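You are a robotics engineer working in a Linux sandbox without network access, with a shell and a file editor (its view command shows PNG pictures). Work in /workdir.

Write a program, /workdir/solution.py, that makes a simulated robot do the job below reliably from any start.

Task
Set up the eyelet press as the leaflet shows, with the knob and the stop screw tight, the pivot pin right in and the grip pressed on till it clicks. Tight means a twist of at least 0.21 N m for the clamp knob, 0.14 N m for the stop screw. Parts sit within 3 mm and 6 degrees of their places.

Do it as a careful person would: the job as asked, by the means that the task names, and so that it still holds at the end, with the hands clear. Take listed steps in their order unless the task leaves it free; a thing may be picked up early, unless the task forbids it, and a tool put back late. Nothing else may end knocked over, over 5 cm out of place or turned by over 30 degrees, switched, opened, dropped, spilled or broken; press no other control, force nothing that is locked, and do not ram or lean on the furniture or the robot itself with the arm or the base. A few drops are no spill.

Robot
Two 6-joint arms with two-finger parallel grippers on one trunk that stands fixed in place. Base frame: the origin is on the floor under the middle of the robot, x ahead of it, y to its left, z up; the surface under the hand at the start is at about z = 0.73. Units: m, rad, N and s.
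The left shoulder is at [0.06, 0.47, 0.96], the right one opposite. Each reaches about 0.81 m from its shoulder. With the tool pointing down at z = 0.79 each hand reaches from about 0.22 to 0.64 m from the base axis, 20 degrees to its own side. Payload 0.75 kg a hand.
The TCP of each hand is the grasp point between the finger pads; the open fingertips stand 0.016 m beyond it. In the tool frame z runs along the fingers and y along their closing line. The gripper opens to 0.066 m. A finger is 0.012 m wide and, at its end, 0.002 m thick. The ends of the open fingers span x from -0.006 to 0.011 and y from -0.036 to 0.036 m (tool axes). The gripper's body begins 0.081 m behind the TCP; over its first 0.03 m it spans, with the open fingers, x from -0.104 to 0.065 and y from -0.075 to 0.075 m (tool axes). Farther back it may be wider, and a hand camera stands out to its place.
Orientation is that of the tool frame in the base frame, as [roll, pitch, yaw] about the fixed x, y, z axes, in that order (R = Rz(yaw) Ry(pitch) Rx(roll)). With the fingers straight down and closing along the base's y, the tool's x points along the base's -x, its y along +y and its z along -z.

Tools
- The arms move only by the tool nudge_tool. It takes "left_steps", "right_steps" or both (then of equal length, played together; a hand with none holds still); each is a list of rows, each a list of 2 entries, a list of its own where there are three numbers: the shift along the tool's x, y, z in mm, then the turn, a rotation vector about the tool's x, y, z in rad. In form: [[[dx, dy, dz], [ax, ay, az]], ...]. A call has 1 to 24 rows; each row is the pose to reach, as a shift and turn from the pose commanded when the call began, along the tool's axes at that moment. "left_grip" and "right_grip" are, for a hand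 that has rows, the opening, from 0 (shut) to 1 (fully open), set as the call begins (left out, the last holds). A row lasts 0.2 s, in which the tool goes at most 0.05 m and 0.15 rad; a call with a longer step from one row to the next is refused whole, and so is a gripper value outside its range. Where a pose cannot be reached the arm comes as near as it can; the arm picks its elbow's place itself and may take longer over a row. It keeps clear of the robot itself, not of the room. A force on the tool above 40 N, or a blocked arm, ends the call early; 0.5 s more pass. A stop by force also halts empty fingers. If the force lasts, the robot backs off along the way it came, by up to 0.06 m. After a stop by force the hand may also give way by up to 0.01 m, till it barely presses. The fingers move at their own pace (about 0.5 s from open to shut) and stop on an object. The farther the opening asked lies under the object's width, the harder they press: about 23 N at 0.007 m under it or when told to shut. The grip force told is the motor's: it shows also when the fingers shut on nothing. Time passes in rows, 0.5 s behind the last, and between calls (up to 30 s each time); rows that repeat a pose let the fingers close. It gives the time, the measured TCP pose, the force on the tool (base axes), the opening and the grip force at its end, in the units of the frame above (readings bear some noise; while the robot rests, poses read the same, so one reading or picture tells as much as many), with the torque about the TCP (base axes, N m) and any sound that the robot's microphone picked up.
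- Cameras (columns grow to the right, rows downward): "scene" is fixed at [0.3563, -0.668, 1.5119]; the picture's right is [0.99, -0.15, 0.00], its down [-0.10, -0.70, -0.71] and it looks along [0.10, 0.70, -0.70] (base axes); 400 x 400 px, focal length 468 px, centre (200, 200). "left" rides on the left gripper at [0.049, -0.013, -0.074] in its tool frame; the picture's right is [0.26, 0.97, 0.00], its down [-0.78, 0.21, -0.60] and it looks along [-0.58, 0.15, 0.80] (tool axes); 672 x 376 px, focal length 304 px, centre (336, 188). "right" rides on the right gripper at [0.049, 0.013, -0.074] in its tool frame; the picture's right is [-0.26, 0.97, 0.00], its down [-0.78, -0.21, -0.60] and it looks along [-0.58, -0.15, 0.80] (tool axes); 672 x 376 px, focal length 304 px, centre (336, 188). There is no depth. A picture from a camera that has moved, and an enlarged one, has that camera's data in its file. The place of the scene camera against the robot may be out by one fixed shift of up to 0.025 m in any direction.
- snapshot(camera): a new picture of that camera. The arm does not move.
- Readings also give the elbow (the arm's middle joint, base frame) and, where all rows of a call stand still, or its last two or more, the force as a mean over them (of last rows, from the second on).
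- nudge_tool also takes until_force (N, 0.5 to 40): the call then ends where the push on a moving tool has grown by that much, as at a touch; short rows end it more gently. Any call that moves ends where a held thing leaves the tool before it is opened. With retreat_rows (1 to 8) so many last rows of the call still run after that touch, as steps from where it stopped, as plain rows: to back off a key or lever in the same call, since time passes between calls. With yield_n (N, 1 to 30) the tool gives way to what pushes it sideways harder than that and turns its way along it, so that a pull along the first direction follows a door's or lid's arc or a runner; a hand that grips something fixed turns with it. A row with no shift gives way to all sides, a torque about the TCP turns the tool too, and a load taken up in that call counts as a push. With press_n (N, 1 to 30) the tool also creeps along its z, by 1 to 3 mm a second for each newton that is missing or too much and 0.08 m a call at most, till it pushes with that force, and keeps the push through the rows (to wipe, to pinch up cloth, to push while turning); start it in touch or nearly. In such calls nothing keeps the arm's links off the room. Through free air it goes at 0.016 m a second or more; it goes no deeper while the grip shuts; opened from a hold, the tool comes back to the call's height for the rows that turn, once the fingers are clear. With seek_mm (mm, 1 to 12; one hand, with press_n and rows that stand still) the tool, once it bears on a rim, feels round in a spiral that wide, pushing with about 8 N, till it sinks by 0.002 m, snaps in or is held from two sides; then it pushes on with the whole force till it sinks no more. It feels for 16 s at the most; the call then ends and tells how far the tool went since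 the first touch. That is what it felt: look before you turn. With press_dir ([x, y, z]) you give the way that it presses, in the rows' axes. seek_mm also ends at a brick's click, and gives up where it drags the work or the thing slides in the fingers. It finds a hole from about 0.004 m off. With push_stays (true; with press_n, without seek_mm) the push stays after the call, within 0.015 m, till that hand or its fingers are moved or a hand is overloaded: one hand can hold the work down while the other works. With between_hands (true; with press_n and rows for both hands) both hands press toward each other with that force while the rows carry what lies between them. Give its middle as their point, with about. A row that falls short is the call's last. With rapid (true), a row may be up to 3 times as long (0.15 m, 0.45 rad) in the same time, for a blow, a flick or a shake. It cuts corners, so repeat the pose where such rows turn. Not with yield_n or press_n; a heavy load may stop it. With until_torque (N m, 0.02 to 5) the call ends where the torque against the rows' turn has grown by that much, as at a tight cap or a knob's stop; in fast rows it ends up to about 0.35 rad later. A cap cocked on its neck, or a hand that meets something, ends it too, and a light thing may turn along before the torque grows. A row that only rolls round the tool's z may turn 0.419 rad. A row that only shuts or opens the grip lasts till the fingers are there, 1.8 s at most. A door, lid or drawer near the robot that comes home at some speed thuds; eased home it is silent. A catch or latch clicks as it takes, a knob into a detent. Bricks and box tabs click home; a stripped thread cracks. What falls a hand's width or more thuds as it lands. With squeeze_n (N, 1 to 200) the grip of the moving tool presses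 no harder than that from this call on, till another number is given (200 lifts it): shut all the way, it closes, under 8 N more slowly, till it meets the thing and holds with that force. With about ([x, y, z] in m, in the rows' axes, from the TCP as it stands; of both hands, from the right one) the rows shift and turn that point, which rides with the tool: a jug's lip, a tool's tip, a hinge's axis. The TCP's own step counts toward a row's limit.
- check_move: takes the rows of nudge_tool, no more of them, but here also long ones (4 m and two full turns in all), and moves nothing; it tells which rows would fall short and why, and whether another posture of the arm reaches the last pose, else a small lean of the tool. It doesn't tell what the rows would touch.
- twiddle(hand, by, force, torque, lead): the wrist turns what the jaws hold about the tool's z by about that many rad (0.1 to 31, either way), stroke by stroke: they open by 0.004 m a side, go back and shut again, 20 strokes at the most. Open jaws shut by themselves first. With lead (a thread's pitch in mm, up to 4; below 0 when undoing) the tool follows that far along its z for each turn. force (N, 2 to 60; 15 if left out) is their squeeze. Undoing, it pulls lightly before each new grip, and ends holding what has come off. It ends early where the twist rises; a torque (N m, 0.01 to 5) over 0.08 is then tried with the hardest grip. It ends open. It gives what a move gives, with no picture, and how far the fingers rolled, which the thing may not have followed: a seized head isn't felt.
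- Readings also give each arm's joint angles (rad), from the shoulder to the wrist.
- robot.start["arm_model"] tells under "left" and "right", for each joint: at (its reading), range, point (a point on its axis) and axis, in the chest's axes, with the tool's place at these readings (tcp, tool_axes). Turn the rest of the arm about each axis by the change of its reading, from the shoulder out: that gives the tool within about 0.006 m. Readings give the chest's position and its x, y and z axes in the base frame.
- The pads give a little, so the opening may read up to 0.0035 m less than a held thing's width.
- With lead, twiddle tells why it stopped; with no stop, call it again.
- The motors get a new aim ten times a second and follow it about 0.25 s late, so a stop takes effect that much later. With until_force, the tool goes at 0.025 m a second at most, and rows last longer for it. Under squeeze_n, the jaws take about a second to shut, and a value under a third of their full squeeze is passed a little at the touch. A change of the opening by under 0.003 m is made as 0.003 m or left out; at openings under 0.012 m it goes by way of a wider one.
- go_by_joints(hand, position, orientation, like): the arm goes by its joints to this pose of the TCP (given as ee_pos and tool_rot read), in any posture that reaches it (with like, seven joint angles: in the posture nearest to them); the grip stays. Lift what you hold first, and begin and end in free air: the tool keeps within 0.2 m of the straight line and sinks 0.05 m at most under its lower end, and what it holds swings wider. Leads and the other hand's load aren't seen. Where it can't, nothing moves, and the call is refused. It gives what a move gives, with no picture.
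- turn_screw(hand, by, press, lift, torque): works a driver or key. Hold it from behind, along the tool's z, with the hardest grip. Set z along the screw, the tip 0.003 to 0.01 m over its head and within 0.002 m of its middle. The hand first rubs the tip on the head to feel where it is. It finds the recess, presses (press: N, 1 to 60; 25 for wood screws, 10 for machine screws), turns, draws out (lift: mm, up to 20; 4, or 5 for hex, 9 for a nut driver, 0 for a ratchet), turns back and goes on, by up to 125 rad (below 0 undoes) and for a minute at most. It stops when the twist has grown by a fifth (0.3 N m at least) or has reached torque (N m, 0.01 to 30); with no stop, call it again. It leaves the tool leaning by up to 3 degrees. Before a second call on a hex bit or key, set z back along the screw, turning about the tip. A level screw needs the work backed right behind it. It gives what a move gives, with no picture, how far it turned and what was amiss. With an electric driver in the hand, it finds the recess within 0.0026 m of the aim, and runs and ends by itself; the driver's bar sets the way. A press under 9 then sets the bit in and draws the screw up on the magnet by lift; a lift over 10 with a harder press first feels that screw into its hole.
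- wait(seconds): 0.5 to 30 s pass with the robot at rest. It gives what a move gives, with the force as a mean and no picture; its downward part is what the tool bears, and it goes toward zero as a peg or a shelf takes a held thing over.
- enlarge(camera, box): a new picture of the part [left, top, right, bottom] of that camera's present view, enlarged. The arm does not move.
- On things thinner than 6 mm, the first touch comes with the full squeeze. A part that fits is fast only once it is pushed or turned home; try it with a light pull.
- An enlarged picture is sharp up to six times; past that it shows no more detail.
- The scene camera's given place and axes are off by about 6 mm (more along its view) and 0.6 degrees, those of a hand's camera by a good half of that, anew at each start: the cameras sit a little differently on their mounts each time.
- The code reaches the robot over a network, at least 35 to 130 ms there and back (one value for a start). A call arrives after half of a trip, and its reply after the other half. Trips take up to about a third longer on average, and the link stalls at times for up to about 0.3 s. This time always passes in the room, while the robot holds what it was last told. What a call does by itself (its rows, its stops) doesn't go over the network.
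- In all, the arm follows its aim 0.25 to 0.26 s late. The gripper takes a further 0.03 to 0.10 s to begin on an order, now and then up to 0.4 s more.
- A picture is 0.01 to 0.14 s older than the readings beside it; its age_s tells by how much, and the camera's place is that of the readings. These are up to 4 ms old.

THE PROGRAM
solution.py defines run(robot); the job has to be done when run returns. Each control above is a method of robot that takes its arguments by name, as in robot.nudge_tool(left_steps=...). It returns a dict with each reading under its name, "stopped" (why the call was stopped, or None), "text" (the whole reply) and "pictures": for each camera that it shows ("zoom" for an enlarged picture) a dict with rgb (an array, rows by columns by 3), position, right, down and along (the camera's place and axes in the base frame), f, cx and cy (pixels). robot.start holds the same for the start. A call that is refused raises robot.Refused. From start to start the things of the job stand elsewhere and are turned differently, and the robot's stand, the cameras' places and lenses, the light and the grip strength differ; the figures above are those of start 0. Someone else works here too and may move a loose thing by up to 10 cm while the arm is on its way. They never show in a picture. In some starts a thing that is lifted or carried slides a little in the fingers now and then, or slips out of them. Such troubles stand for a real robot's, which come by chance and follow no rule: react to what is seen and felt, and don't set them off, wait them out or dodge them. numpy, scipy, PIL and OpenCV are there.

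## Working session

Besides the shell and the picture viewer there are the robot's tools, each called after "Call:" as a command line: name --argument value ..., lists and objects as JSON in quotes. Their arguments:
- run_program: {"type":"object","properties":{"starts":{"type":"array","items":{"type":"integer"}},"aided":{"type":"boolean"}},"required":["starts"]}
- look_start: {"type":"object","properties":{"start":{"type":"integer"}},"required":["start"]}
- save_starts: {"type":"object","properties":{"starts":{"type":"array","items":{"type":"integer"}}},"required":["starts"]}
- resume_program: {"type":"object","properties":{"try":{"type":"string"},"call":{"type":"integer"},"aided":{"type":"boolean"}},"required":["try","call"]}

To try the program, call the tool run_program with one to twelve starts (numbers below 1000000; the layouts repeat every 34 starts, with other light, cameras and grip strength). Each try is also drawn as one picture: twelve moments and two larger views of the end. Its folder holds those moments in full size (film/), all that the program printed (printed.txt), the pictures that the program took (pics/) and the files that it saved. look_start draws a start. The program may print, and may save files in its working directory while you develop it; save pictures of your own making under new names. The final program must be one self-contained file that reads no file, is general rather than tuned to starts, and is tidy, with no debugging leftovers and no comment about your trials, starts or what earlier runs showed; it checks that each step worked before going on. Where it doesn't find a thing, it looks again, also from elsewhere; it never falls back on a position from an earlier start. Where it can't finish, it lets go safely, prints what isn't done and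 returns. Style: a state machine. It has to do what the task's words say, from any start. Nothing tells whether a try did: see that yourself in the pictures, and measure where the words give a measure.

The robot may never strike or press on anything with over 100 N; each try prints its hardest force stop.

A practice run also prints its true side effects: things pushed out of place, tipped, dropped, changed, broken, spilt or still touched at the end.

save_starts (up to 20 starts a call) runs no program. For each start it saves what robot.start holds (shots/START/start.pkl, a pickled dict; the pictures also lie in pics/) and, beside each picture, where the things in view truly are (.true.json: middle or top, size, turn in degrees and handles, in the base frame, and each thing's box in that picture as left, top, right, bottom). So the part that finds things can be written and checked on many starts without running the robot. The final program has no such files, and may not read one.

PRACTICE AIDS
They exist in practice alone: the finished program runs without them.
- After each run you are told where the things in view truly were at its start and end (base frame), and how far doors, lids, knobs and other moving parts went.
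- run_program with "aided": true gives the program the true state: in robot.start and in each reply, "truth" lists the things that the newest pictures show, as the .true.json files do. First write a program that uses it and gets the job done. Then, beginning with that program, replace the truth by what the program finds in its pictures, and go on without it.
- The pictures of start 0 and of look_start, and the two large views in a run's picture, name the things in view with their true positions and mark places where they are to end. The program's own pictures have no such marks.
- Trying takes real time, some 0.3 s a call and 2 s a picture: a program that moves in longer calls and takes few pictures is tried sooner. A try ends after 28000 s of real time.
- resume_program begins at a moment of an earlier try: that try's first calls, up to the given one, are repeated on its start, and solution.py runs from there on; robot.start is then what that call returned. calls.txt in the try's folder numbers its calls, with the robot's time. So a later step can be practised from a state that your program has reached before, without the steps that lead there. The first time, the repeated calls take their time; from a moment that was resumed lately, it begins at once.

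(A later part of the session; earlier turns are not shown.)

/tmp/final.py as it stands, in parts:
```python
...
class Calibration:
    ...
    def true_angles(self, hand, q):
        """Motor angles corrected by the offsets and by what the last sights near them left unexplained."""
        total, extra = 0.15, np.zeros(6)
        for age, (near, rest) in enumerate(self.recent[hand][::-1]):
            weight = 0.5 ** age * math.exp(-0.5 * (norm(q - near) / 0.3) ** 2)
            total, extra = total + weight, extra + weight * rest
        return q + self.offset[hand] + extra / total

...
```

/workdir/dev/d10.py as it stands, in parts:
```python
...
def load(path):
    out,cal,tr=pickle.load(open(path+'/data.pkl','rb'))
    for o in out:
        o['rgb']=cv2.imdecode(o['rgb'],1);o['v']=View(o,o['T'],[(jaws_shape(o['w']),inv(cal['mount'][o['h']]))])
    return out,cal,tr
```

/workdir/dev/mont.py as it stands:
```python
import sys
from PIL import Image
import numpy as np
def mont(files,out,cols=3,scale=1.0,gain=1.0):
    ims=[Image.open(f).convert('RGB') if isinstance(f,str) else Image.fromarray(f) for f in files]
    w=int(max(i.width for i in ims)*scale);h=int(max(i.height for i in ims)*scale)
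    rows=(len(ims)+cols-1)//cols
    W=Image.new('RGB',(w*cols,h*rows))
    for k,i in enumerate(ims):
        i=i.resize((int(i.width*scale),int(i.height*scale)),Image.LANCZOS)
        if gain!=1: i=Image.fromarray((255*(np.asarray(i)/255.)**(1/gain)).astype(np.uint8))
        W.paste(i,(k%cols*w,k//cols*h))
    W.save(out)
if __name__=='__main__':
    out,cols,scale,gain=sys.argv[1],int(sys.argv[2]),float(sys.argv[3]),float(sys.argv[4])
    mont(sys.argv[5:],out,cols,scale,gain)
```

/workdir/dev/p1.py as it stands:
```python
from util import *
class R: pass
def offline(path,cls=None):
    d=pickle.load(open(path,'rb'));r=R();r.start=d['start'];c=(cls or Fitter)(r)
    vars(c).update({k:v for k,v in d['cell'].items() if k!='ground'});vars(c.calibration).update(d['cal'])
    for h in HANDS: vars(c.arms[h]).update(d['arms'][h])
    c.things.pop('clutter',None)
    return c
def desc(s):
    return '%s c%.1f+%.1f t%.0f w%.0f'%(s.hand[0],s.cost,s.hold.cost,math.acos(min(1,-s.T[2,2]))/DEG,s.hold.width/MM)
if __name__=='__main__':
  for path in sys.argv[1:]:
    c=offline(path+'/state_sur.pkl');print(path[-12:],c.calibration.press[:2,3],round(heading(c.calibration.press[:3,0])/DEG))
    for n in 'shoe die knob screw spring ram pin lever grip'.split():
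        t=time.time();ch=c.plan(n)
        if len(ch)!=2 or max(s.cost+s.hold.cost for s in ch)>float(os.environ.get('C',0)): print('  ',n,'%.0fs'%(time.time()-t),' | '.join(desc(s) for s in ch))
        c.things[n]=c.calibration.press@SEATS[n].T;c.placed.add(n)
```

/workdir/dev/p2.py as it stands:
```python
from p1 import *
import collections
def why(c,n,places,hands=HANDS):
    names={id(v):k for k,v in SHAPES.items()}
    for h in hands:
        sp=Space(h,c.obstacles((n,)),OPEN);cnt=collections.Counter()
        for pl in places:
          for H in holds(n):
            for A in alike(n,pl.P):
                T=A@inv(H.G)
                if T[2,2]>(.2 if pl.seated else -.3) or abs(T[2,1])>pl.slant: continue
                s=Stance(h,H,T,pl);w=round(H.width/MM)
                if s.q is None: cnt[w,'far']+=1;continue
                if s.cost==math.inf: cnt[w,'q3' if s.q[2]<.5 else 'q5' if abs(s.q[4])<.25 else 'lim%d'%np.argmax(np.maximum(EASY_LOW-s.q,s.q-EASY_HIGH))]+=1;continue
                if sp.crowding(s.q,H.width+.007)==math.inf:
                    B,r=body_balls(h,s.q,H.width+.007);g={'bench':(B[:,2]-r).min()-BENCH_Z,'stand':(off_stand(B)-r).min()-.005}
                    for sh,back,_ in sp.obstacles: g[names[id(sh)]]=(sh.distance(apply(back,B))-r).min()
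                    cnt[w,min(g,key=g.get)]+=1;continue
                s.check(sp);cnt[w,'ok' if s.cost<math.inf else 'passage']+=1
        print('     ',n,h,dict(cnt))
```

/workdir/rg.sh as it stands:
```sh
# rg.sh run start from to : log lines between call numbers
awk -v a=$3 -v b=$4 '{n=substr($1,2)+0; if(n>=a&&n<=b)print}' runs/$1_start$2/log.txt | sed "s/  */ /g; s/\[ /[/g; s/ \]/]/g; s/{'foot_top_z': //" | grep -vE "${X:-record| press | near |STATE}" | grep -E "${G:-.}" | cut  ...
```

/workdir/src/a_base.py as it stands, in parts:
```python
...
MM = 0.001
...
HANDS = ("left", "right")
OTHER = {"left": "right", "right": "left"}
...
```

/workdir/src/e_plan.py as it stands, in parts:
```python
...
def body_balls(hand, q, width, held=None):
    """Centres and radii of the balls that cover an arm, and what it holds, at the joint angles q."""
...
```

```bash
cd /workdir/dev; cat > mv.py <<'E'
from p2 import *
run,lo,hi=sys.argv[1],int(sys.argv[2]),int(sys.argv[3])
c=offline('/workdir/runs/%s/state_end.pkl'%run);P=c.calibration.press
M=pickle.load(open('/workdir/runs/%s/moves.pkl'%run,'rb'));last={}
for m in M:
    last[m['hand']]=m
    if lo<=m['n']<=hi:
        h=m['hand'];o=last.get(OTHER[h])
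        B,r=body_balls(h,c.calibration.true_angles(h,m['q']),.02);B2,r2=body_balls(o['hand'],c.calibration.true_angles(o['hand'],o['q']),.02)
        print(m['n'],h[0],'F' if m['free'] else '-',np.round(m['q'],2),'dq',np.round((m['q']-m['aim'])/MM).astype(int),'F',np.round(np.array(m['F'])@P[:3,:3]).astype(int),'gap',round((cdist(B,B2)-r[:,None]-r2).min()/MM))
E
python mv.py 048_start39 872 900 | sed 's/  */ /g'; cd ..; rm -f pics/m*.png; d=runs/048_start39/dbg; python dev/mont.py pics/m1.png 2 1 1 $d/0886_188_near_press.jpg $d/0894_191_near_press.jpg; grep -n "rival" src/e_plan.py
```

```text
872 r - [0.53 0.86 1.47 2.39 0.9 2.03] dq [-1 3 -2 -2 2 -4] F [-7 0 0] gap 126
873 r - [0.54 0.86 1.47 2.41 0.9 2.02] dq [-1 0 -1 1 4 -3] F [-3 -1 2] gap 120
874 r - [0.56 0.86 1.47 2.43 0.89 2.01] dq [-2 -2 0 2 3 -2] F [-5 -2 1] gap 114
876 r - [0.57 0.85 1.5 2.51 0.87 1.95] dq [ -2 0 -4 -11 1 6] F [ 15 -1 -10] gap 113
878 r - [0.61 0.84 1.53 2.68 0.86 1.84] dq [ -2 1 0 -13 4 5] F [ 13 -1 -12] gap 109
882 l F [ 0.86 0.56 1.4 -0.17 0.67 1.59] dq [ -2 4 13 11 -1 -14] F [ 0 -6 -2] gap 73
885 l F [ 0.86 0.56 1.37 -0.17 0.67 1.59] dq [ -1 6 -13 9 2 -14] F [-1 2 -5] gap 74
887 l F [ 0.86 0.56 1.39 -0.17 0.66 1.59] dq [ -1 4 1 10 -3 -13] F [ 2 -13 -3] gap 74
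888 l F [ 0.86 0.56 1.39 -0.18 0.67 1.6 ] dq [ 0 5 3 6 -2 -7] F [ 3 -17 -2] gap 73
889 l F [ 0.86 0.56 1.39 -0.18 0.67 1.59] dq [ 0 5 0 6 6 -11] F [ 0 5 -7] gap 73
890 l - [ 0.85 0.57 1.38 -0.16 0.67 1.57] dq [ 5 8 5 11 -3 -13] F [-5 17 0] gap 75
891 l - [ 0.85 0.57 1.38 -0.15 0.67 1.56] dq [ 4 9 2 18 0 -18] F [-11 17 -1] gap 75
892 l - [ 0.85 0.57 1.38 -0.15 0.67 1.57] dq [ 4 10 1 19 0 -13] F [-16 9 2] gap 75
893 l - [ 0.86 0.58 1.39 -0.15 0.67 1.56] dq [ 4 9 3 4 -1 -12] F [0 3 2] gap 68
895 l F [ 0.86 0.57 1.39 -0.18 0.67 1.59] dq [ 3 13 -1 3 7 -7] F [ 2 -14 -4] gap 70
896 l F [ 0.86 0.56 1.39 -0.18 0.66 1.59] dq [ 1 9 6 5 -8 -8] F [ 2 -16 -3] gap 71
897 l F [ 0.86 0.56 1.39 -0.18 0.66 1.59] dq [ -2 10 -1 7 -2 -11] F [-1 3 -8] gap 73
898 l - [ 0.85 0.57 1.38 -0.16 0.67 1.56] dq [ 7 8 0 9 0 -9] F [-4 13 2] gap 75
899 l - [ 0.85 0.57 1.38 -0.15 0.67 1.56] dq [ 5 10 -5 17 4 -14] F [-11 20 -1] gap 75
900 l - [ 0.85 0.57 1.37 -0.16 0.67 1.56] dq [ 5 12 -6 14 5 -8] F [-17 19 -1] gap 75
62:    """The free space of one arm: obstacles are (shape, pose) pairs, which it may brush so deep, and rival is the other arm's balls."""
64:    def __init__(self, hand, obstacles, width, held=None, rival=None, brush=0.0):
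65:        self.hand, self.width, self.held, self.rival, self.brush, self.unbrushed = hand, width, held, rival, brush, None
76:        if self.rival is not None:
77:            least = min(least, (cdist(P, self.rival[0]) - r[:, None] - self.rival[1]).min() - 0.008)
91:        if self.rival is not None:
92:            gaps.append((cdist(P, self.rival[0]) - self.rival[1]).min(1) - r - 0.008)
```

View /workdir/pics/m1.png

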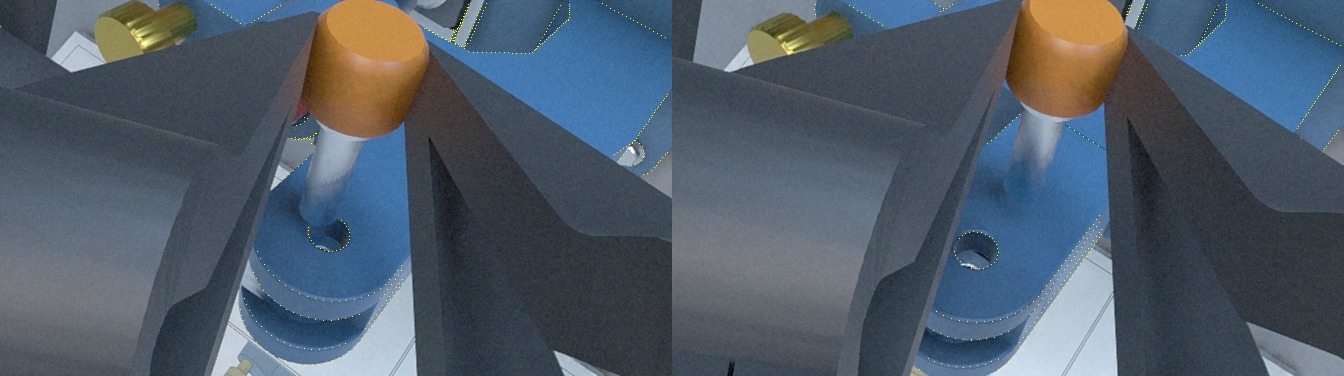

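```bash
cd /workdir; grep -h STOPPED runs/048_start7/log.txt | sed -n '1p;3p'; cd dev; cat > mv2.py <<'E'
from p2 import *
import glob
for f in sorted(glob.glob('/workdir/runs/04[5678]_start*/moves.pkl')):
    M=pickle.load(open(f,'rb'))
    for i,m in enumerate(M):
        pass
    stops=[(int(l[1:l.index(']')]),'left' if '(left' in l else 'right') for l in open(f[:-9]+'log.txt') if 'STOPPED' in l]
    for n,h in stops:
        o=OTHER[h]
        b=[m for m in M if m['hand']==o and m['n']<n and m['free']][-1:];a=[m for m in M if m['hand']==o and m['n']>n][:1]
        if a: print(f.split('/')[-2],n,h,*[np.round((m['q']-m['aim'])/MM).astype(int) for m in b+a])
E
python mv2.py | sed 's/  */ /g' | tail -22
```

```text
[123] STOPPED nudge_tool stopped in row 5 (right hand): the held thing left the tool; the commanded pose is now the measured one
[903] STOPPED nudge_tool stopped in row 4 (right hand): the force on the tool passed its limit at 40 N (the readings are from after the stop); the commanded pose is now the measured one
048_start37 122 left [-2 -6 1 2 3 5] [ -3 0 5 12 -4 -10]
048_start39 695 right [-3 -2 3 1 -3 -8] [ -8 4 -1 9 -6 -14]
048_start39 814 right [ -4 1 -3 6 -2 -15] [ 4 17 0 13 6 -17]
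048_start42 759 right [-2 -3 -2 -1 -1 2] [-5 17 -7 10 3 -6]
048_start42 798 right [-1 4 9 -5 0 -3] [ -2 -5 -10 1 7 -5]
048_start7 123 right [-3 -3 13 -3 -1 -2] [ 4 -3 -3 15 -9 -12]
048_start7 212 right [-3 -3 13 -3 -1 -2] [ 4 -3 -3 15 -9 -12]
048_start7 903 right [ 2 -26 36 14 -27 6] [-37 27 -11 20 -13 -38]
048_start7 905 right [ 2 -26 36 14 -27 6] [-37 27 -11 20 -13 -38]
048_start7 907 right [ 2 -26 36 14 -27 6] [-37 27 -11 20 -13 -38]
```

```bash
cd /workdir/dev; cat > mv3.py <<'E'
from p2 import *
import glob
R={h:[] for h in HANDS};L={h:[] for h in HANDS}
for f in sorted(glob.glob('/workdir/runs/04[8]_start*/moves.pkl')):
    M=pickle.load(open(f,'rb'))
    stops=[int(l[1:l.index(']')]) for l in open(f[:-9]+'log.txt') if 'STOPPED' in l]+[9999]
    for h in HANDS:
        ms=[m for m in M if m['hand']==h and m['n']<stops[0] and m['free']]
        R[h]+=[m['q']-m['aim'] for m in ms];L[h]+=[m['lag'][:,0] for m in ms]
for h in HANDS: print(h,np.mean(R[h],0)/MM,np.std(R[h],0)/MM,np.mean(L[h],0)/MM,np.std(L[h],0)/MM)
E
python mv3.py; python mv.py 048_start7 860 935 | grep " l " | sed 's/  */ /g'
```

```text
left [-0.05 -0.06  0.    0.08 -0.09 -0.08] [2.08 3.39 5.42 3.68 4.09 4.43] [ 0.01  1.68  1.86  0.45 -1.07 -0.31] [1.34 2.85 4.86 1.65 1.98 2.01]
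right [-0.03  0.05 -0.1  -0.1   0.08  0.27] [1.81 3.57 6.59 4.46 4.52 5.26] [ 0.19  3.11  0.71 -0.33 -0.47  0.45] [1.37 3.15 5.81 1.89 2.42 2.3 ]
868 l F [ 1.13 0.97 0.59 -0.24 0.76 0.44] dq [ 2 -26 36 14 -27 6] F [-10 26 -3] gap 55
911 l F [-0.53 -0.46 1.99 -0.01 1.63 -0.12] dq [-37 27 -11 20 -13 -38] F [9 4 5] gap 683
921 l F [ 1.15 0.73 0.96 -0.28 0.44 1.86] dq [ 8 -26 4 15 -7 -1] F [-5 20 -2] gap 350
925 l F [-0.52 -0.47 2. -0.02 1.63 -0.12] dq [-31 24 -1 19 -17 -33] F [9 4 5] gap 773
```

```bash
cd /workdir; X="record| press | near |choosing" W=105 bash rg.sh 048 42 640 800
```

```text
[640] at part [0.76 0.82 0.16]
[641] MOVED pin by [0.86 -1.12 1.] tilt 81 81 since 640
[641] gripped pin 16.5 28.8
[643] inspect pin 0.704 240 [0.49 -0.04 -0.11] [0.12 0. 0.34] 16.5
[643] STATE fetching lever
[643] PLAN lever r c2.4+0.2 t31 | r c1.0+0.2 t30
[648] TROUBLE the lever lies otherwise than was thought 
[648] STATE recovering lever
[649] STATE fetching lever
[649] PLAN lever r c1.1+1.1 t31 | r c0.9+1.1 t30
[656] at part [-0.26 -0.04 0.94]
[657] gripped lever 12 29
[659] inspect lever 0.719 254 [1.53 0.16 2.69] [-0.29 -0.43 -0.5] 12
[659] STATE fetching lever
[659] PLAN lever r c0.9+0.0 t30
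[659] STATE inserting lever
[664] inspect lever 0.819 262 [0.34 -0.22 0.72] [0.13 -0.61 0.24] 12
[666] inspect lever 0.847 263 [0.05 -0.1 0.16] [0.01 -0.4 0.03] 12
[666] drift [0.07 0.11 0.31] off [-0.1 -0.21 -1.23]
[671] gauge 0.779 208 [-0.54 1.49 -0.73] [0.67 0.66 0.65 0.64 0.62 0.62 0.78 0.78 0.77 0.62 0.58 0.53 0.5
[671] drift [0.39 0.21 1.16] off [-0.42 -0.34 -1.98]
[674] step 19.5 0 19.3 [0.15 0.01 0.08]
[675] step 12.3 0 12.1 [0.43 -0.05 -0.3]
[676] step 5.17 0 5.57 [0.17 -0.15 -0.9]
[677] step -2 0 4.88 [3.59 -0.31 -1.83]
[678] step -2 3 1.9 [2.56 -1.22 -7.21]
[679] inspect lever 0.877 278 [-0.36 -0.06 0.82] [0.03 -4.28 0.09] 12
[679] cradle [2.51 -2.54 -1.1]
[679] TROUBLE the right arm cannot follow a line 
[679] STATE recovering lever
[682] STATE unloading lever
[688] inspect lever 0.677 271 [0.22 -0.13 0.53] [-0.02 -0.12 -0.05] 12
[695] STATE fetching lever
[695] PLAN lever r c1.1+1.5 t28 | r c0.8+1.5 t30
[702] at part [-0.07 -0.49 -0.29]
[703] gripped lever 12 29.5
[705] inspect lever 0.689 266 [1.45 -0.11 3.33] [-0.3 -3.1 -0.53] 12
[705] STATE fetching lever
[705] PLAN lever r c1.3+0.0 t27
[705] STATE inserting lever
[710] inspect lever 0.879 269 [-0.15 -0.04 -0.41] [0.18 0.29 0.36] 12
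[712] inspect lever 0.867 262 [0.05 -0.04 0.09] [-0.01 -0.01 -0.02] 12
[712] drift [0.17 0.17 0.4] off [-0.7 -0.44 -2.58]
[716] gauge 0.747 216 [-0.54 1.51 -0.46] [0.66 0.67 0.65 0.64 0.62 0.63 0.75 0.75 0.62 0.62 0.56 0.53 0.5
[716] drift [0.52 0.2 1.22] off [-1.04 -0.57 -3.33]
[720] step 19.5 0 23.4 [1.24 -0.15 -0.85]
[722] inspect lever 0.891 264 [0.03 -0.01 0.03] [0.01 0.08 0.02] 12
[722] drift [-0.08 0.15 0.3] off [2.17 -0.23 -1.37]
[724] gauge 0.722 212 [-0.15 1.11 -0.26] [0.66 0.66 0.63 0.63 0.61 0.6 0.72 0.72 0.72 0.6 0.52 0.49 0.49 
[724] drift [0.14 0.26 0.84] off [1.96 -0.32 -1.89]
[728] step 19.5 0 20.2 [-0.35 0.27 1.62]
[729] step 12.3 0 12.9 [0.48 0.34 1.98]
[730] step 5.17 0 6.13 [0.48 0.44 2.62]
[730] TROUBLE the right arm cannot follow a line 
[730] STATE recovering lever
[733] STATE unloading lever
[740] inspect lever 0.769 254 [0.39 -0.16 0.61] [-0.09 0.48 -0.18] 12
[748] STATE fetching lever
[748] PLAN lever r c2.9+3.0 t30 | r c0.8+3.0 t30
[755] at part [-0.61 0.16 -0.12]
[756] gripped lever 12 29
[758] inspect lever 0.762 253 [0.4 -0.22 1.14] [-0.36 -1.9 -0.62] 12
[758] STATE fetching lever
[758] PLAN lever r c1.0+0.0 t28
[758] STATE inserting lever
[759] STOPPED nudge_tool stopped in row 9 (right hand): the held thing left the tool; the commanded pose 
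[760] TROUBLE the right arm was stopped: the held thing left the tool 
[760] STATE recovering lever
[762] STATE unloading lever
[767] inspect pin 0.703 240 [-0.22 0.15 0.31] [-0.07 0.04 -0.2] 16.5
[771] MOVED pin by [-2.24 -1.73 -1.] tilt 85 81 since 770
[773] STATE searching lever
[775] try lever 0.712 382 0.982 False False False [327.66 124.44 739.11] 2.66
[775] STATE fetching lever
[775] PLAN pin l c1.2+1.0 t9 | l c0.4+1.0 t15
[781] at part [1.37 -0.1 -0.01]
[782] gripped pin 16.5 29
[784] inspect pin 0.687 263 [-0.28 0.25 -0.12] [0. -0.2 -0.39] 16.5
[784] STATE fetching lever
[784] PLAN lever r c3.1+3.4 t20 | r c6.4+3.4 t90
[794] at part [-0.29 0.33 0.08]
[795] gripped lever 15.6 28.6
[797] inspect lever 0.837 330 [0.05 -0.17 0.] [0.13 -0.2 0.37] 15.6
[797] STATE fetching lever
[797] PLAN lever r c8.0+0.0 t90
[797] STATE inserting lever
[798] STOPPED nudge_tool stopped in row 13 (right hand): the held thing left the tool; the commanded pose
[798] TEXT ['heard: thud']
[799] TROUBLE the right arm was stopped: the held thing left the tool 
[799] STATE recovering lever
```

```bash
cd /workdir/dev; python mv.py 048_start42 673 680 | sed 's/  */ /g'; python mv.py 048_start42 727 731 | sed 's/  */ /g'; cd ..; grep -n "EASY_LOW\b" src/a_base.py src/e_plan.py | head; grep -n "def comfortable" -A22 src/e_plan.py;  grep -n "def inverse" -A32 src/a_base.py
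```

```text
673 r F [ 0.67 0.89 0.7 0.33 1.38 -1.08] dq [ 2 0 -1 -5 -2 2] F [-23 -14 -6] gap 41
674 r - [ 0.68 0.93 0.63 0.33 1.4 -1.05] dq [ 1 1 -4 -4 1 0] F [-21 -15 -5] gap 35
675 r - [ 0.69 0.96 0.57 0.33 1.43 -1.04] dq [ 0 8 -15 -3 7 -2] F [-24 -16 -5] gap 32
676 r - [ 0.7 1. 0.5 0.32 1.45 -1.02] dq [ -1 9 -18 -3 11 -3] F [-23 -15 -5] gap 30
677 r - [ 0.7 1.05 0.41 0.32 1.5 -1. ] dq [-11 12 -27 -7 24 -8] F [-22 -20 -2] gap 33
678 r - [ 0.7 1.05 0.43 0.31 1.48 -1. ] dq [ -5 12 -10 -12 8 -7] F [14 -2 10] gap 31
727 r F [ 0.67 0.9 0.68 0.31 1.4 -1.06] dq [ 0 -4 9 -2 -4 2] F [27 16 -1] gap 48
728 r - [ 0.68 0.92 0.63 0.31 1.41 -1.05] dq [ -1 -14 24 5 -16 -9] F [-25 -15 -7] gap 41
729 r - [ 0.69 0.96 0.56 0.3 1.44 -1.03] dq [ 0 -7 8 -1 -7 -6] F [-23 -16 -6] gap 35
730 r - [ 0.7 1. 0.48 0.3 1.48 -1.01] dq [-1 -5 1 0 -1 -7] F [ 0 -1 1] gap 31
src/e_plan.py:8:EASY_LOW = np.array([-2.9, -1.6, 0.45, -2.93, 0.2, -2.9])
src/e_plan.py:58:    return q is not None and (q > EASY_LOW + slack).all() and (q < EASY_HIGH - slack).all()
src/e_plan.py:166:        low = np.maximum(np.minimum(a, b) - [0.6, 0.9, 0.6, 0.8, 0.5, 0.8], EASY_LOW)
56:def comfortable(q, slack=0.0):
57-    """Whether a posture keeps off the joint limits, the stretched elbow and the straight wrist."""
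58-    return q is not None and (q > EASY_LOW + slack).all() and (q < EASY_HIGH - slack).all()
59-
60-
61-class Space:
62-    """The free space of one arm: obstacles are (shape, pose) pairs, which it may brush so deep, and rival is the other arm's balls."""
63-
64-    def __init__(self, hand, obstacles, width, held=None, rival=None, brush=0.0):
65-        self.hand, self.width, self.held, self.rival, self.brush, self.unbrushed = hand, width, held, rival, brush, None
66-        self.obstacles = [(shape, inv(T), apply(T, shape.middle)) for shape, T in obstacles]
67-
68-    def room(self, q, width=None):
69-        """The smallest gap between the arm and anything else."""
70-        P, r = body_balls(self.hand, q, self.width if width is None else width, self.held)
71-        least = min((P[:, 2] - r).min() - BENCH_Z, (off_stand(P) - r).min(), 0.06)
72-        for shape, back, middle in self.obstacles:
73-            near = np.linalg.norm(P - middle, axis=1) - r < shape.radius + max(least, 0)
74-            if near.any():
75-                least = min(least, (shape.distance(apply(back, P[near])) - r[near]).min())
76-        if self.rival is not None:
77-            least = min(least, (cdist(P, self.rival[0]) - r[:, None] - self.rival[1]).min() - 0.008)
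78-        return least
128:def inverse(hand, T, like=None):
129-    """Joint angles (elbow up) for a tool pose, or None when it is beyond the arm's length."""
130-    w = T[:3, 3] - (LINKS[4, 2] + LINKS[5, 2]) * T[:3, 2] - SHOULDER[hand]
131-    upper, fore = norm(LINKS[1]), LINKS[2, 2] + LINKS[3, 2]
132-    kink = math.atan2(LINKS[1, 0], LINKS[1, 2])
133-    c = (w @ w - upper ** 2 - fore ** 2) / (2 * upper * fore)
134-    if abs(c) >= 1:
135-        return None
136-    bend = math.acos(c)
137-    a = heading(w)
138-    lean = math.atan2(math.hypot(w[0], w[1]), w[2]) - math.atan2(fore * math.sin(bend), upper + fore * c)
139-    q2, q3 = lean - kink, bend + kink
140-    W = (rot(EZ * a) @ rot(EY * (q2 + q3))).T @ T[:3, :3]
141-    q5 = math.acos(min(1, max(-1, W[2, 2])))
142-    q4, q6 = math.atan2(W[1, 2], W[0, 2]), math.atan2(W[2, 1], -W[2, 0])
143-    s = SIDE[hand]
144-    q = np.array([s * a, q2, q3, s * q4, q5, s * q6])
145-    if like is None:
146-        return q
147-    flipped = np.array([s * a, q2, q3, s * wrap(q4 + math.pi), -q5, s * wrap(q6 + math.pi)])
148-    return min(q, flipped, key=lambda v: norm(v - like))
```

```bash
cd /workdir; sed -n 1,55p src/e_plan.py; sed -n 79,180p src/e_plan.py
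```

```text
# ---------------------------------------------------------------- planning

BENCH_Z = 0.73
STAND_X, STAND_Z = 0.18, 0.835
STAND = (boxes_shape((-200, STAND_X / MM, -600, 600, 0, STAND_Z / MM)), UPRIGHT)
EASY_LOW = np.array([-2.9, -1.6, 0.45, -2.93, 0.2, -2.9])
EASY_HIGH = np.array([2.9, 1.19, 2.95, 2.93, 2.08, 2.9])
LEVERS = np.array([0.5, 0.55, 0.45, 0.28, 0.3, 0.28])
CAMERA = {"left": pose(rot(np.array([-31.15, -23.99, 72.43]) * DEG), (0.0478, -0.0132, -0.0745)),
          "right": pose(rot(np.array([-25.67, -33.39, 100.78]) * DEG), (0.0483, 0.0124, -0.0753))}


@lru_cache(maxsize=64)
def hand_balls(hand, width_mm):
    """Rows (x, y, z, radius) in the tool's axes that cover the gripper."""
    balls = []
    for z in (16.5, 13, 9, 4, -2, -9, -17, -27, -38, -50, -62, -75):
        back, front = np.interp(z, (-75, -51, 16.5), (-24, -27, -3.3)), np.interp(z, (-75, -50, -38, 16.5), (22, 27, 18, 7))
        inner, outer = 0.09 * (16.5 - z), np.interp(z, (-60, -41, -26, 16.5), (27.5, 25.5, 20, 1.6))
        for x in np.linspace(back, front, 3 if z > -5 else 5):
            balls += [(x, side * (width_mm / 2 + y), z, np.clip((2 - z) / 11, 0, 3.5)) for y in (inner, outer) for side in (1, -1)]
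    balls += [(x * (19 if abs(y) < 50 else 9), y, -94, 15) for x in (-1, 1) for y in range(-63, 64, 18)]
    balls += [(-10, 0, z, 33) for z in (-122, -145, -170)] + [(0, 0, -198, 36), (-48, 0, -127, 17)]
    balls += [(x, y, z, 13) for x, z in ((-98, -108), (-103, -119), (-86, -115), (-73, -126)) for y in (-12, 0, 12)]
    balls += [(53, 14 * SIDE[hand], -83, 14), (36, 12 * SIDE[hand], -90, 9), (-31, 0, -96, 12)]
    return np.array(balls) * MM


def body_balls(hand, q, width, held=None):
    """Centres and radii of the balls that cover an arm, and what it holds, at the joint angles q."""
    points, _, T = joint_frames(hand, q)
    balls = hand_balls(hand, round(width / MM))
    if held is not None:
        balls = np.vstack([balls, np.c_[held, np.zeros(len(held))]])
    limbs = np.vstack([np.linspace(points[2], points[4], 9)[1:], np.linspace(points[1], points[2], 6)[2:]])
    return np.vstack([apply(T, balls[:, :3]), limbs]), np.r_[balls[:, 3], np.full(len(limbs), 0.04)]


def off_stand(P):
    """Distance of an arm's balls from the robot's stand and, but for the upper arm's, from the feet of the arms."""
    feet = np.maximum(np.hypot(P[:, 0] - 0.06, np.abs(P[:, 1]) - 0.47) - 0.075, P[:, 2] - 0.97)
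    feet[-4:] = 1
    return np.minimum(np.maximum(P[:, 0] - STAND_X, P[:, 2] - STAND_Z), feet)


def strain(q, slack=0.0):
    """A cost that grows as a posture nears the ends of the arm's range."""
    if not comfortable(q, slack):
        return math.inf
    excess = np.maximum([q[1] - 1, 0.95 - q[2], q[2] - 2.6, 0.6 - q[4], q[4] - 1.8, abs(q[3]) - 2.2, abs(q[5]) - 2.5], 0)
    return 8 * excess @ excess + 220 * max(0.65 + 3 * slack - q[2], 0) ** 2 + 0.3 * q[3] ** 2 + 0.05 * q[5] ** 2



    def crowding(self, q, width, least=0.001):
        """A cost that grows as the arm nears other things; infinite where it would touch one."""
        P, r = body_balls(self.hand, q, width)
        gaps = [P[:, 2] - r - BENCH_Z, off_stand(P) - r - 0.005]
        if min(g.min() for g in gaps) < least:
            return math.inf
        for shape, back, middle in self.obstacles:
            near = np.linalg.norm(P - middle, axis=1) - r < shape.radius + 0.012
            if near.any():
                gaps.append(np.ones(len(P)))
                gaps[-1][near] = shape.distance(apply(back, P[near])) - r[near] + self.brush * (shape is not self.unbrushed)
        if self.rival is not None:
            gaps.append((cdist(P, self.rival[0]) - self.rival[1]).min(1) - r - 0.008)
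        gaps = np.array(gaps)
        gaps = np.r_[gaps[:, r < 0.005].min(1), gaps[:, r >= 0.005].min(1) / 2]
        return np.exp(-gaps / 0.0025).sum() * 4 if gaps.min() > least else math.inf

    def passable(self, a, b, margin):
        n = int(np.abs((b - a) * [0.6, 0.6, 0.5, 0.2, 0.25, 0.12]).sum() / 0.015) + 2
        order = sorted(range(1, n), key=lambda i: -(i & -i))
        return all(self.room(a + (b - a) * i / n) > margin for i in order)

    def raised(self, q, height):
        """A posture above q, drawn toward the shoulder as far as the arm's length demands."""
        T = forward(self.hand, q)
        inward = unit((SHOULDER[self.hand] - T[:3, 3]) * [1, 1, 0])
        for draw in (0, 0.04, 0.08, 0.15):
            above = inverse(self.hand, shifted(T, EZ * height + inward * draw))
            if comfortable(above) and np.abs(above - q).max() < 1.5:
                return above
        return q - [0, 2 * height, 0, 0, 0, 0]

    def escape(self, q, margin):
        """Postures that lead from q by short steps to where there is more room."""
        path = [q]
        while len(path) < 8 and (room := self.room(path[-1])) < 1.3 * margin:
            T, options = forward(self.hand, path[-1]), []
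            for d in itertools.product((-1, 0, 1), (-1, 0, 1), (1, 0)):
                step, beyond = (inverse(self.hand, shifted(T, unit(d) * length)) for length in (0.01, 0.03))
                if comfortable(step) and comfortable(beyond) and np.abs(step - path[-1]).max() < 0.3:
                    gain = self.room(step) - room
                    options.append((min(gain, 10 * gain) + (self.room(beyond) - room) / 2, step))
            gain, step = max(options, key=lambda option: option[0], default=(0, q))
            if gain < 0.001:
                break
            path.append(step)
        return path

    def skim(self, a, b, margin):
        """A posture, if there is one, up to which a part can be carried low, where a fall does little harm."""
        A, B = forward(self.hand, a), forward(self.hand, b)
        for share in (0.9, 0.75, 0.6, 0.45, 0.3) * bool(self.held is not None and B[2, 3] > A[2, 3] + 0.04):
            q = inverse(self.hand, shifted(A, gap(A, B)[0] * (share, share, 0)))
            if comfortable(q) and self.room(q) > margin and self.passable(a, q, 0.8 * margin):
                if self.passable(q, self.raised(q, 0.16), margin):
                    return [q]
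        return []

    def route(self, a, b, margin):
        """Postures that lead from a to b through free space, the closer together the less room there is; or None."""
        out, back = self.escape(a, margin), self.escape(b, margin)
        out += self.skim(out[-1], back[-1], margin)
        between = self.connect(out[-1], back[-1], margin)
        if between is None:
            return None
        path = [a]
        for q in out[1:] + between + back[-2::-1]:
            while (left := norm((q - path[-1]) * LEVERS)) > 1e-6:
                path.append(path[-1] + (q - path[-1]) * min(1, np.clip(1.2 * self.room(path[-1]), 0.007, 0.034) / left))
        return path[1:-1] + [b]

    def connect(self, a, b, margin):
        """Corners of a way from a to b that keeps the margin, as far as its ends allow; or None."""
        least = min(self.room(a), self.room(b))
        margin = min(margin, 0.8 * least - 0.0005, least - 0.0005)
        if self.passable(a, b, margin):
            return [b]
        for height in (0.04, 0.09, 0.16, 0.24):
            path = [a, self.raised(a, height), self.raised(b, height), b]
            if all(self.passable(p, q, margin) for p, q in zip(path, path[1:])):
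                return path[1:]
        return self.explore(a, b, margin) or self.explore(a, b, min(margin, margin / 2))

    def explore(self, a, b, margin):
        """Grows a random tree from each end until the two meet."""
        rng = np.random.default_rng(1)
        low = np.maximum(np.minimum(a, b) - [0.6, 0.9, 0.6, 0.8, 0.5, 0.8], EASY_LOW)
        high = np.minimum(np.maximum(a, b) + [0.3, 0.1, 0.6, 0.8, 0.5, 0.8], EASY_HIGH)
        trees = [[[a]], [[b]]]
        for k in range(1500):
            own, other = trees[k % 2], trees[1 - k % 2]
            aim = rng.uniform(low, high)
            branch = min(own, key=lambda p: norm(p[-1] - aim))
            tip = branch[-1] + (aim - branch[-1]) * min(1, rng.uniform(0.1, 0.6) / norm(aim - branch[-1]))
            if self.room(tip) > margin and self.passable(branch[-1], tip, margin):
                own.append(branch + [tip])
                mate = min(other, key=lambda p: norm(p[-1] - tip))
                if self.passable(tip, mate[-1], margin):
                    path = own[-1] + mate[::-1]
                    return (path[::-1] if k % 2 else path)[1:]
        return None
```

```bash
cd /workdir; X="record| press | near |choosing" W=115 bash rg.sh 048 37 118 175; G="step|drift|near" W=90 bash rg.sh 048 50 120 175 | head -50
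```

```text
[118] at part [-0.5 -0.5 -0.13]
[119] gripped die 20.5 28.8
[121] inspect die 0.752 283 [0.28 -0.11 0.27] [-0.16 1.01 0.23] 20.5
[121] STATE fetching die
[121] PLAN die l c3.4+0.0 t56
[121] STATE inserting die
[122] STOPPED nudge_tool stopped in row 11 (left hand): the held thing left the tool; the commanded pose is now the
[122] TEXT ['heard: thud']
[123] TROUBLE the left arm was stopped: the held thing left the tool 
[123] STATE recovering die
[124] STATE checking shoe
[128] seated shoe 0.883 510 [0.04 -0. -0.35] [0.02 0.02 -0.] 0.719
[128] TRUE shoe [-33.39 2.59 19.02] yaw -93 tilt 0 
[128] STATE searching die
[131] try die 0.596 249 0.895 False False False [469.96 376.98 740.28] -0.442
[131] STATE fetching die
[131] PLAN die l c0.8+2.1 t11 | l c4.9+2.1 t50
[139] at part [0.21 0.56 -0.05]
[140] gripped die 20.5 29.4
[142] inspect die 0.893 295 [0.08 -0.1 0.29] [0.04 -0.1 0.05] 20.5
[142] STATE fetching die
[142] PLAN die l c4.6+0.0 t50
[142] STATE inserting die
[152] inspect die 0.195 23 [0.22 0.26 -0.14] [-0.15 0.95 -0.18] 20.5
[152] TROUBLE the die is not made out in the fingers 
[152] STATE recovering die
[153] STATE checking shoe
[159] seated shoe 0.885 389 [0.11 -0.03 -0.12] [-0.03 -0.02 0.] 0.713
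[159] TRUE shoe [-32.48 1.81 19.07] yaw -93 tilt 0 
[159] STATE unloading die
[163] inspect die 0.8 292 [-1.07 0.41 1.53] [-0.07 0.54 -0.08] 20.5
[169] STATE fetching die
[169] PLAN die r c0.2+2.1 t0 | r c4.8+2.1 t60
[132] drift [0.08 0.13 0.1] off [-0. 0.05 0.17]
[133] step 48.9 0 53.9 [-0. -1.96 -0.38]
[134] step 48.9 4 52.9 [-0. -1.28 -0.78]
[136] drift [-0. 0.07 -0.14] off [-0. -0.9 -0.11]
[140] drift [0.89 0.12 -0.51] off [0. -0.81 0.21]
[142] step 48.9 0 53.9 [-0. -1.19 0.11]
[143] step 48.9 4 53.6 [-0. -1.14 -0.26]
[145] drift [-0.04 0.21 -0.09] off [-0. -1.75 -0.12]
[147] drift [0.34 0.24 -0.22] off [0. -1.74 0.]
[150] step 48.9 0 54.6 [-0. -2.88 -0.06]
[151] step 48.9 4 53.5 [-0. -2.18 -0.44]
[153] drift [0.03 0.31 -0.03] off [-0. -3.42 -0.07]
[155] drift [0.46 0.34 -0.21] off [0. -3.43 0.1]
[157] step 48.9 0 53.5 [-0. -0.9 -0.81]
[158] step 48.9 4 53.3 [-0. -0.98 -0.92]
[160] drift [-0.04 0.38 -0.15] off [-0. -0.54 -0.02]
[162] drift [0.35 0.38 -0.34] off [0. -0.53 0.17]
[166] step 48.9 0 53.1 [-0. -1.47 0.04]
[167] step 48.9 4 53 [-0. -1.6 -0.24]
[169] drift [0. 0.28 -0.06] off [-0. -1.56 -0.02]
[171] drift [0.29 0.29 -0.18] off [0. -1.57 0.11]
[173] step 48.9 0 49.8 [-0. -0.1 -0.1]
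[174] step 40.4 0 41 [-0. -0.63 -0.22]
[175] step 31.9 0 32.2 [-0. -0.07 -0.71]
```

```bash
cd /workdir; rm -f pics/m*.png; d=runs/048_start37/dbg; ls $d | awk -F_ '$1>=142 && $1<=153'; python dev/mont.py pics/m1.png 2 0.7 1 $d/0142_*held_die.jpg $d/015[12]_*.jpg; X=xxx W=120 bash rg.sh 048 37 143 152; cd dev; python mv.py 048_start37 143 153 | sed 's/  */ /g'
```

```text
0142_039_held_die.jpg
0152_040_held_die.jpg
[151] press left 0.653 219 [-1.77 0.15 -0.02]
[152] inspect die 0.195 23 [0.22 0.26 -0.14] [-0.15 0.95 -0.18] 20.5
[152] TROUBLE the die is not made out in the fingers 
[152] STATE recovering die
150 l F [ 1.08 1.01 1.11 -1. 1. -1.24] dq [ 0 3 -5 9 3 -7] F [-11 16 6] gap 463
```

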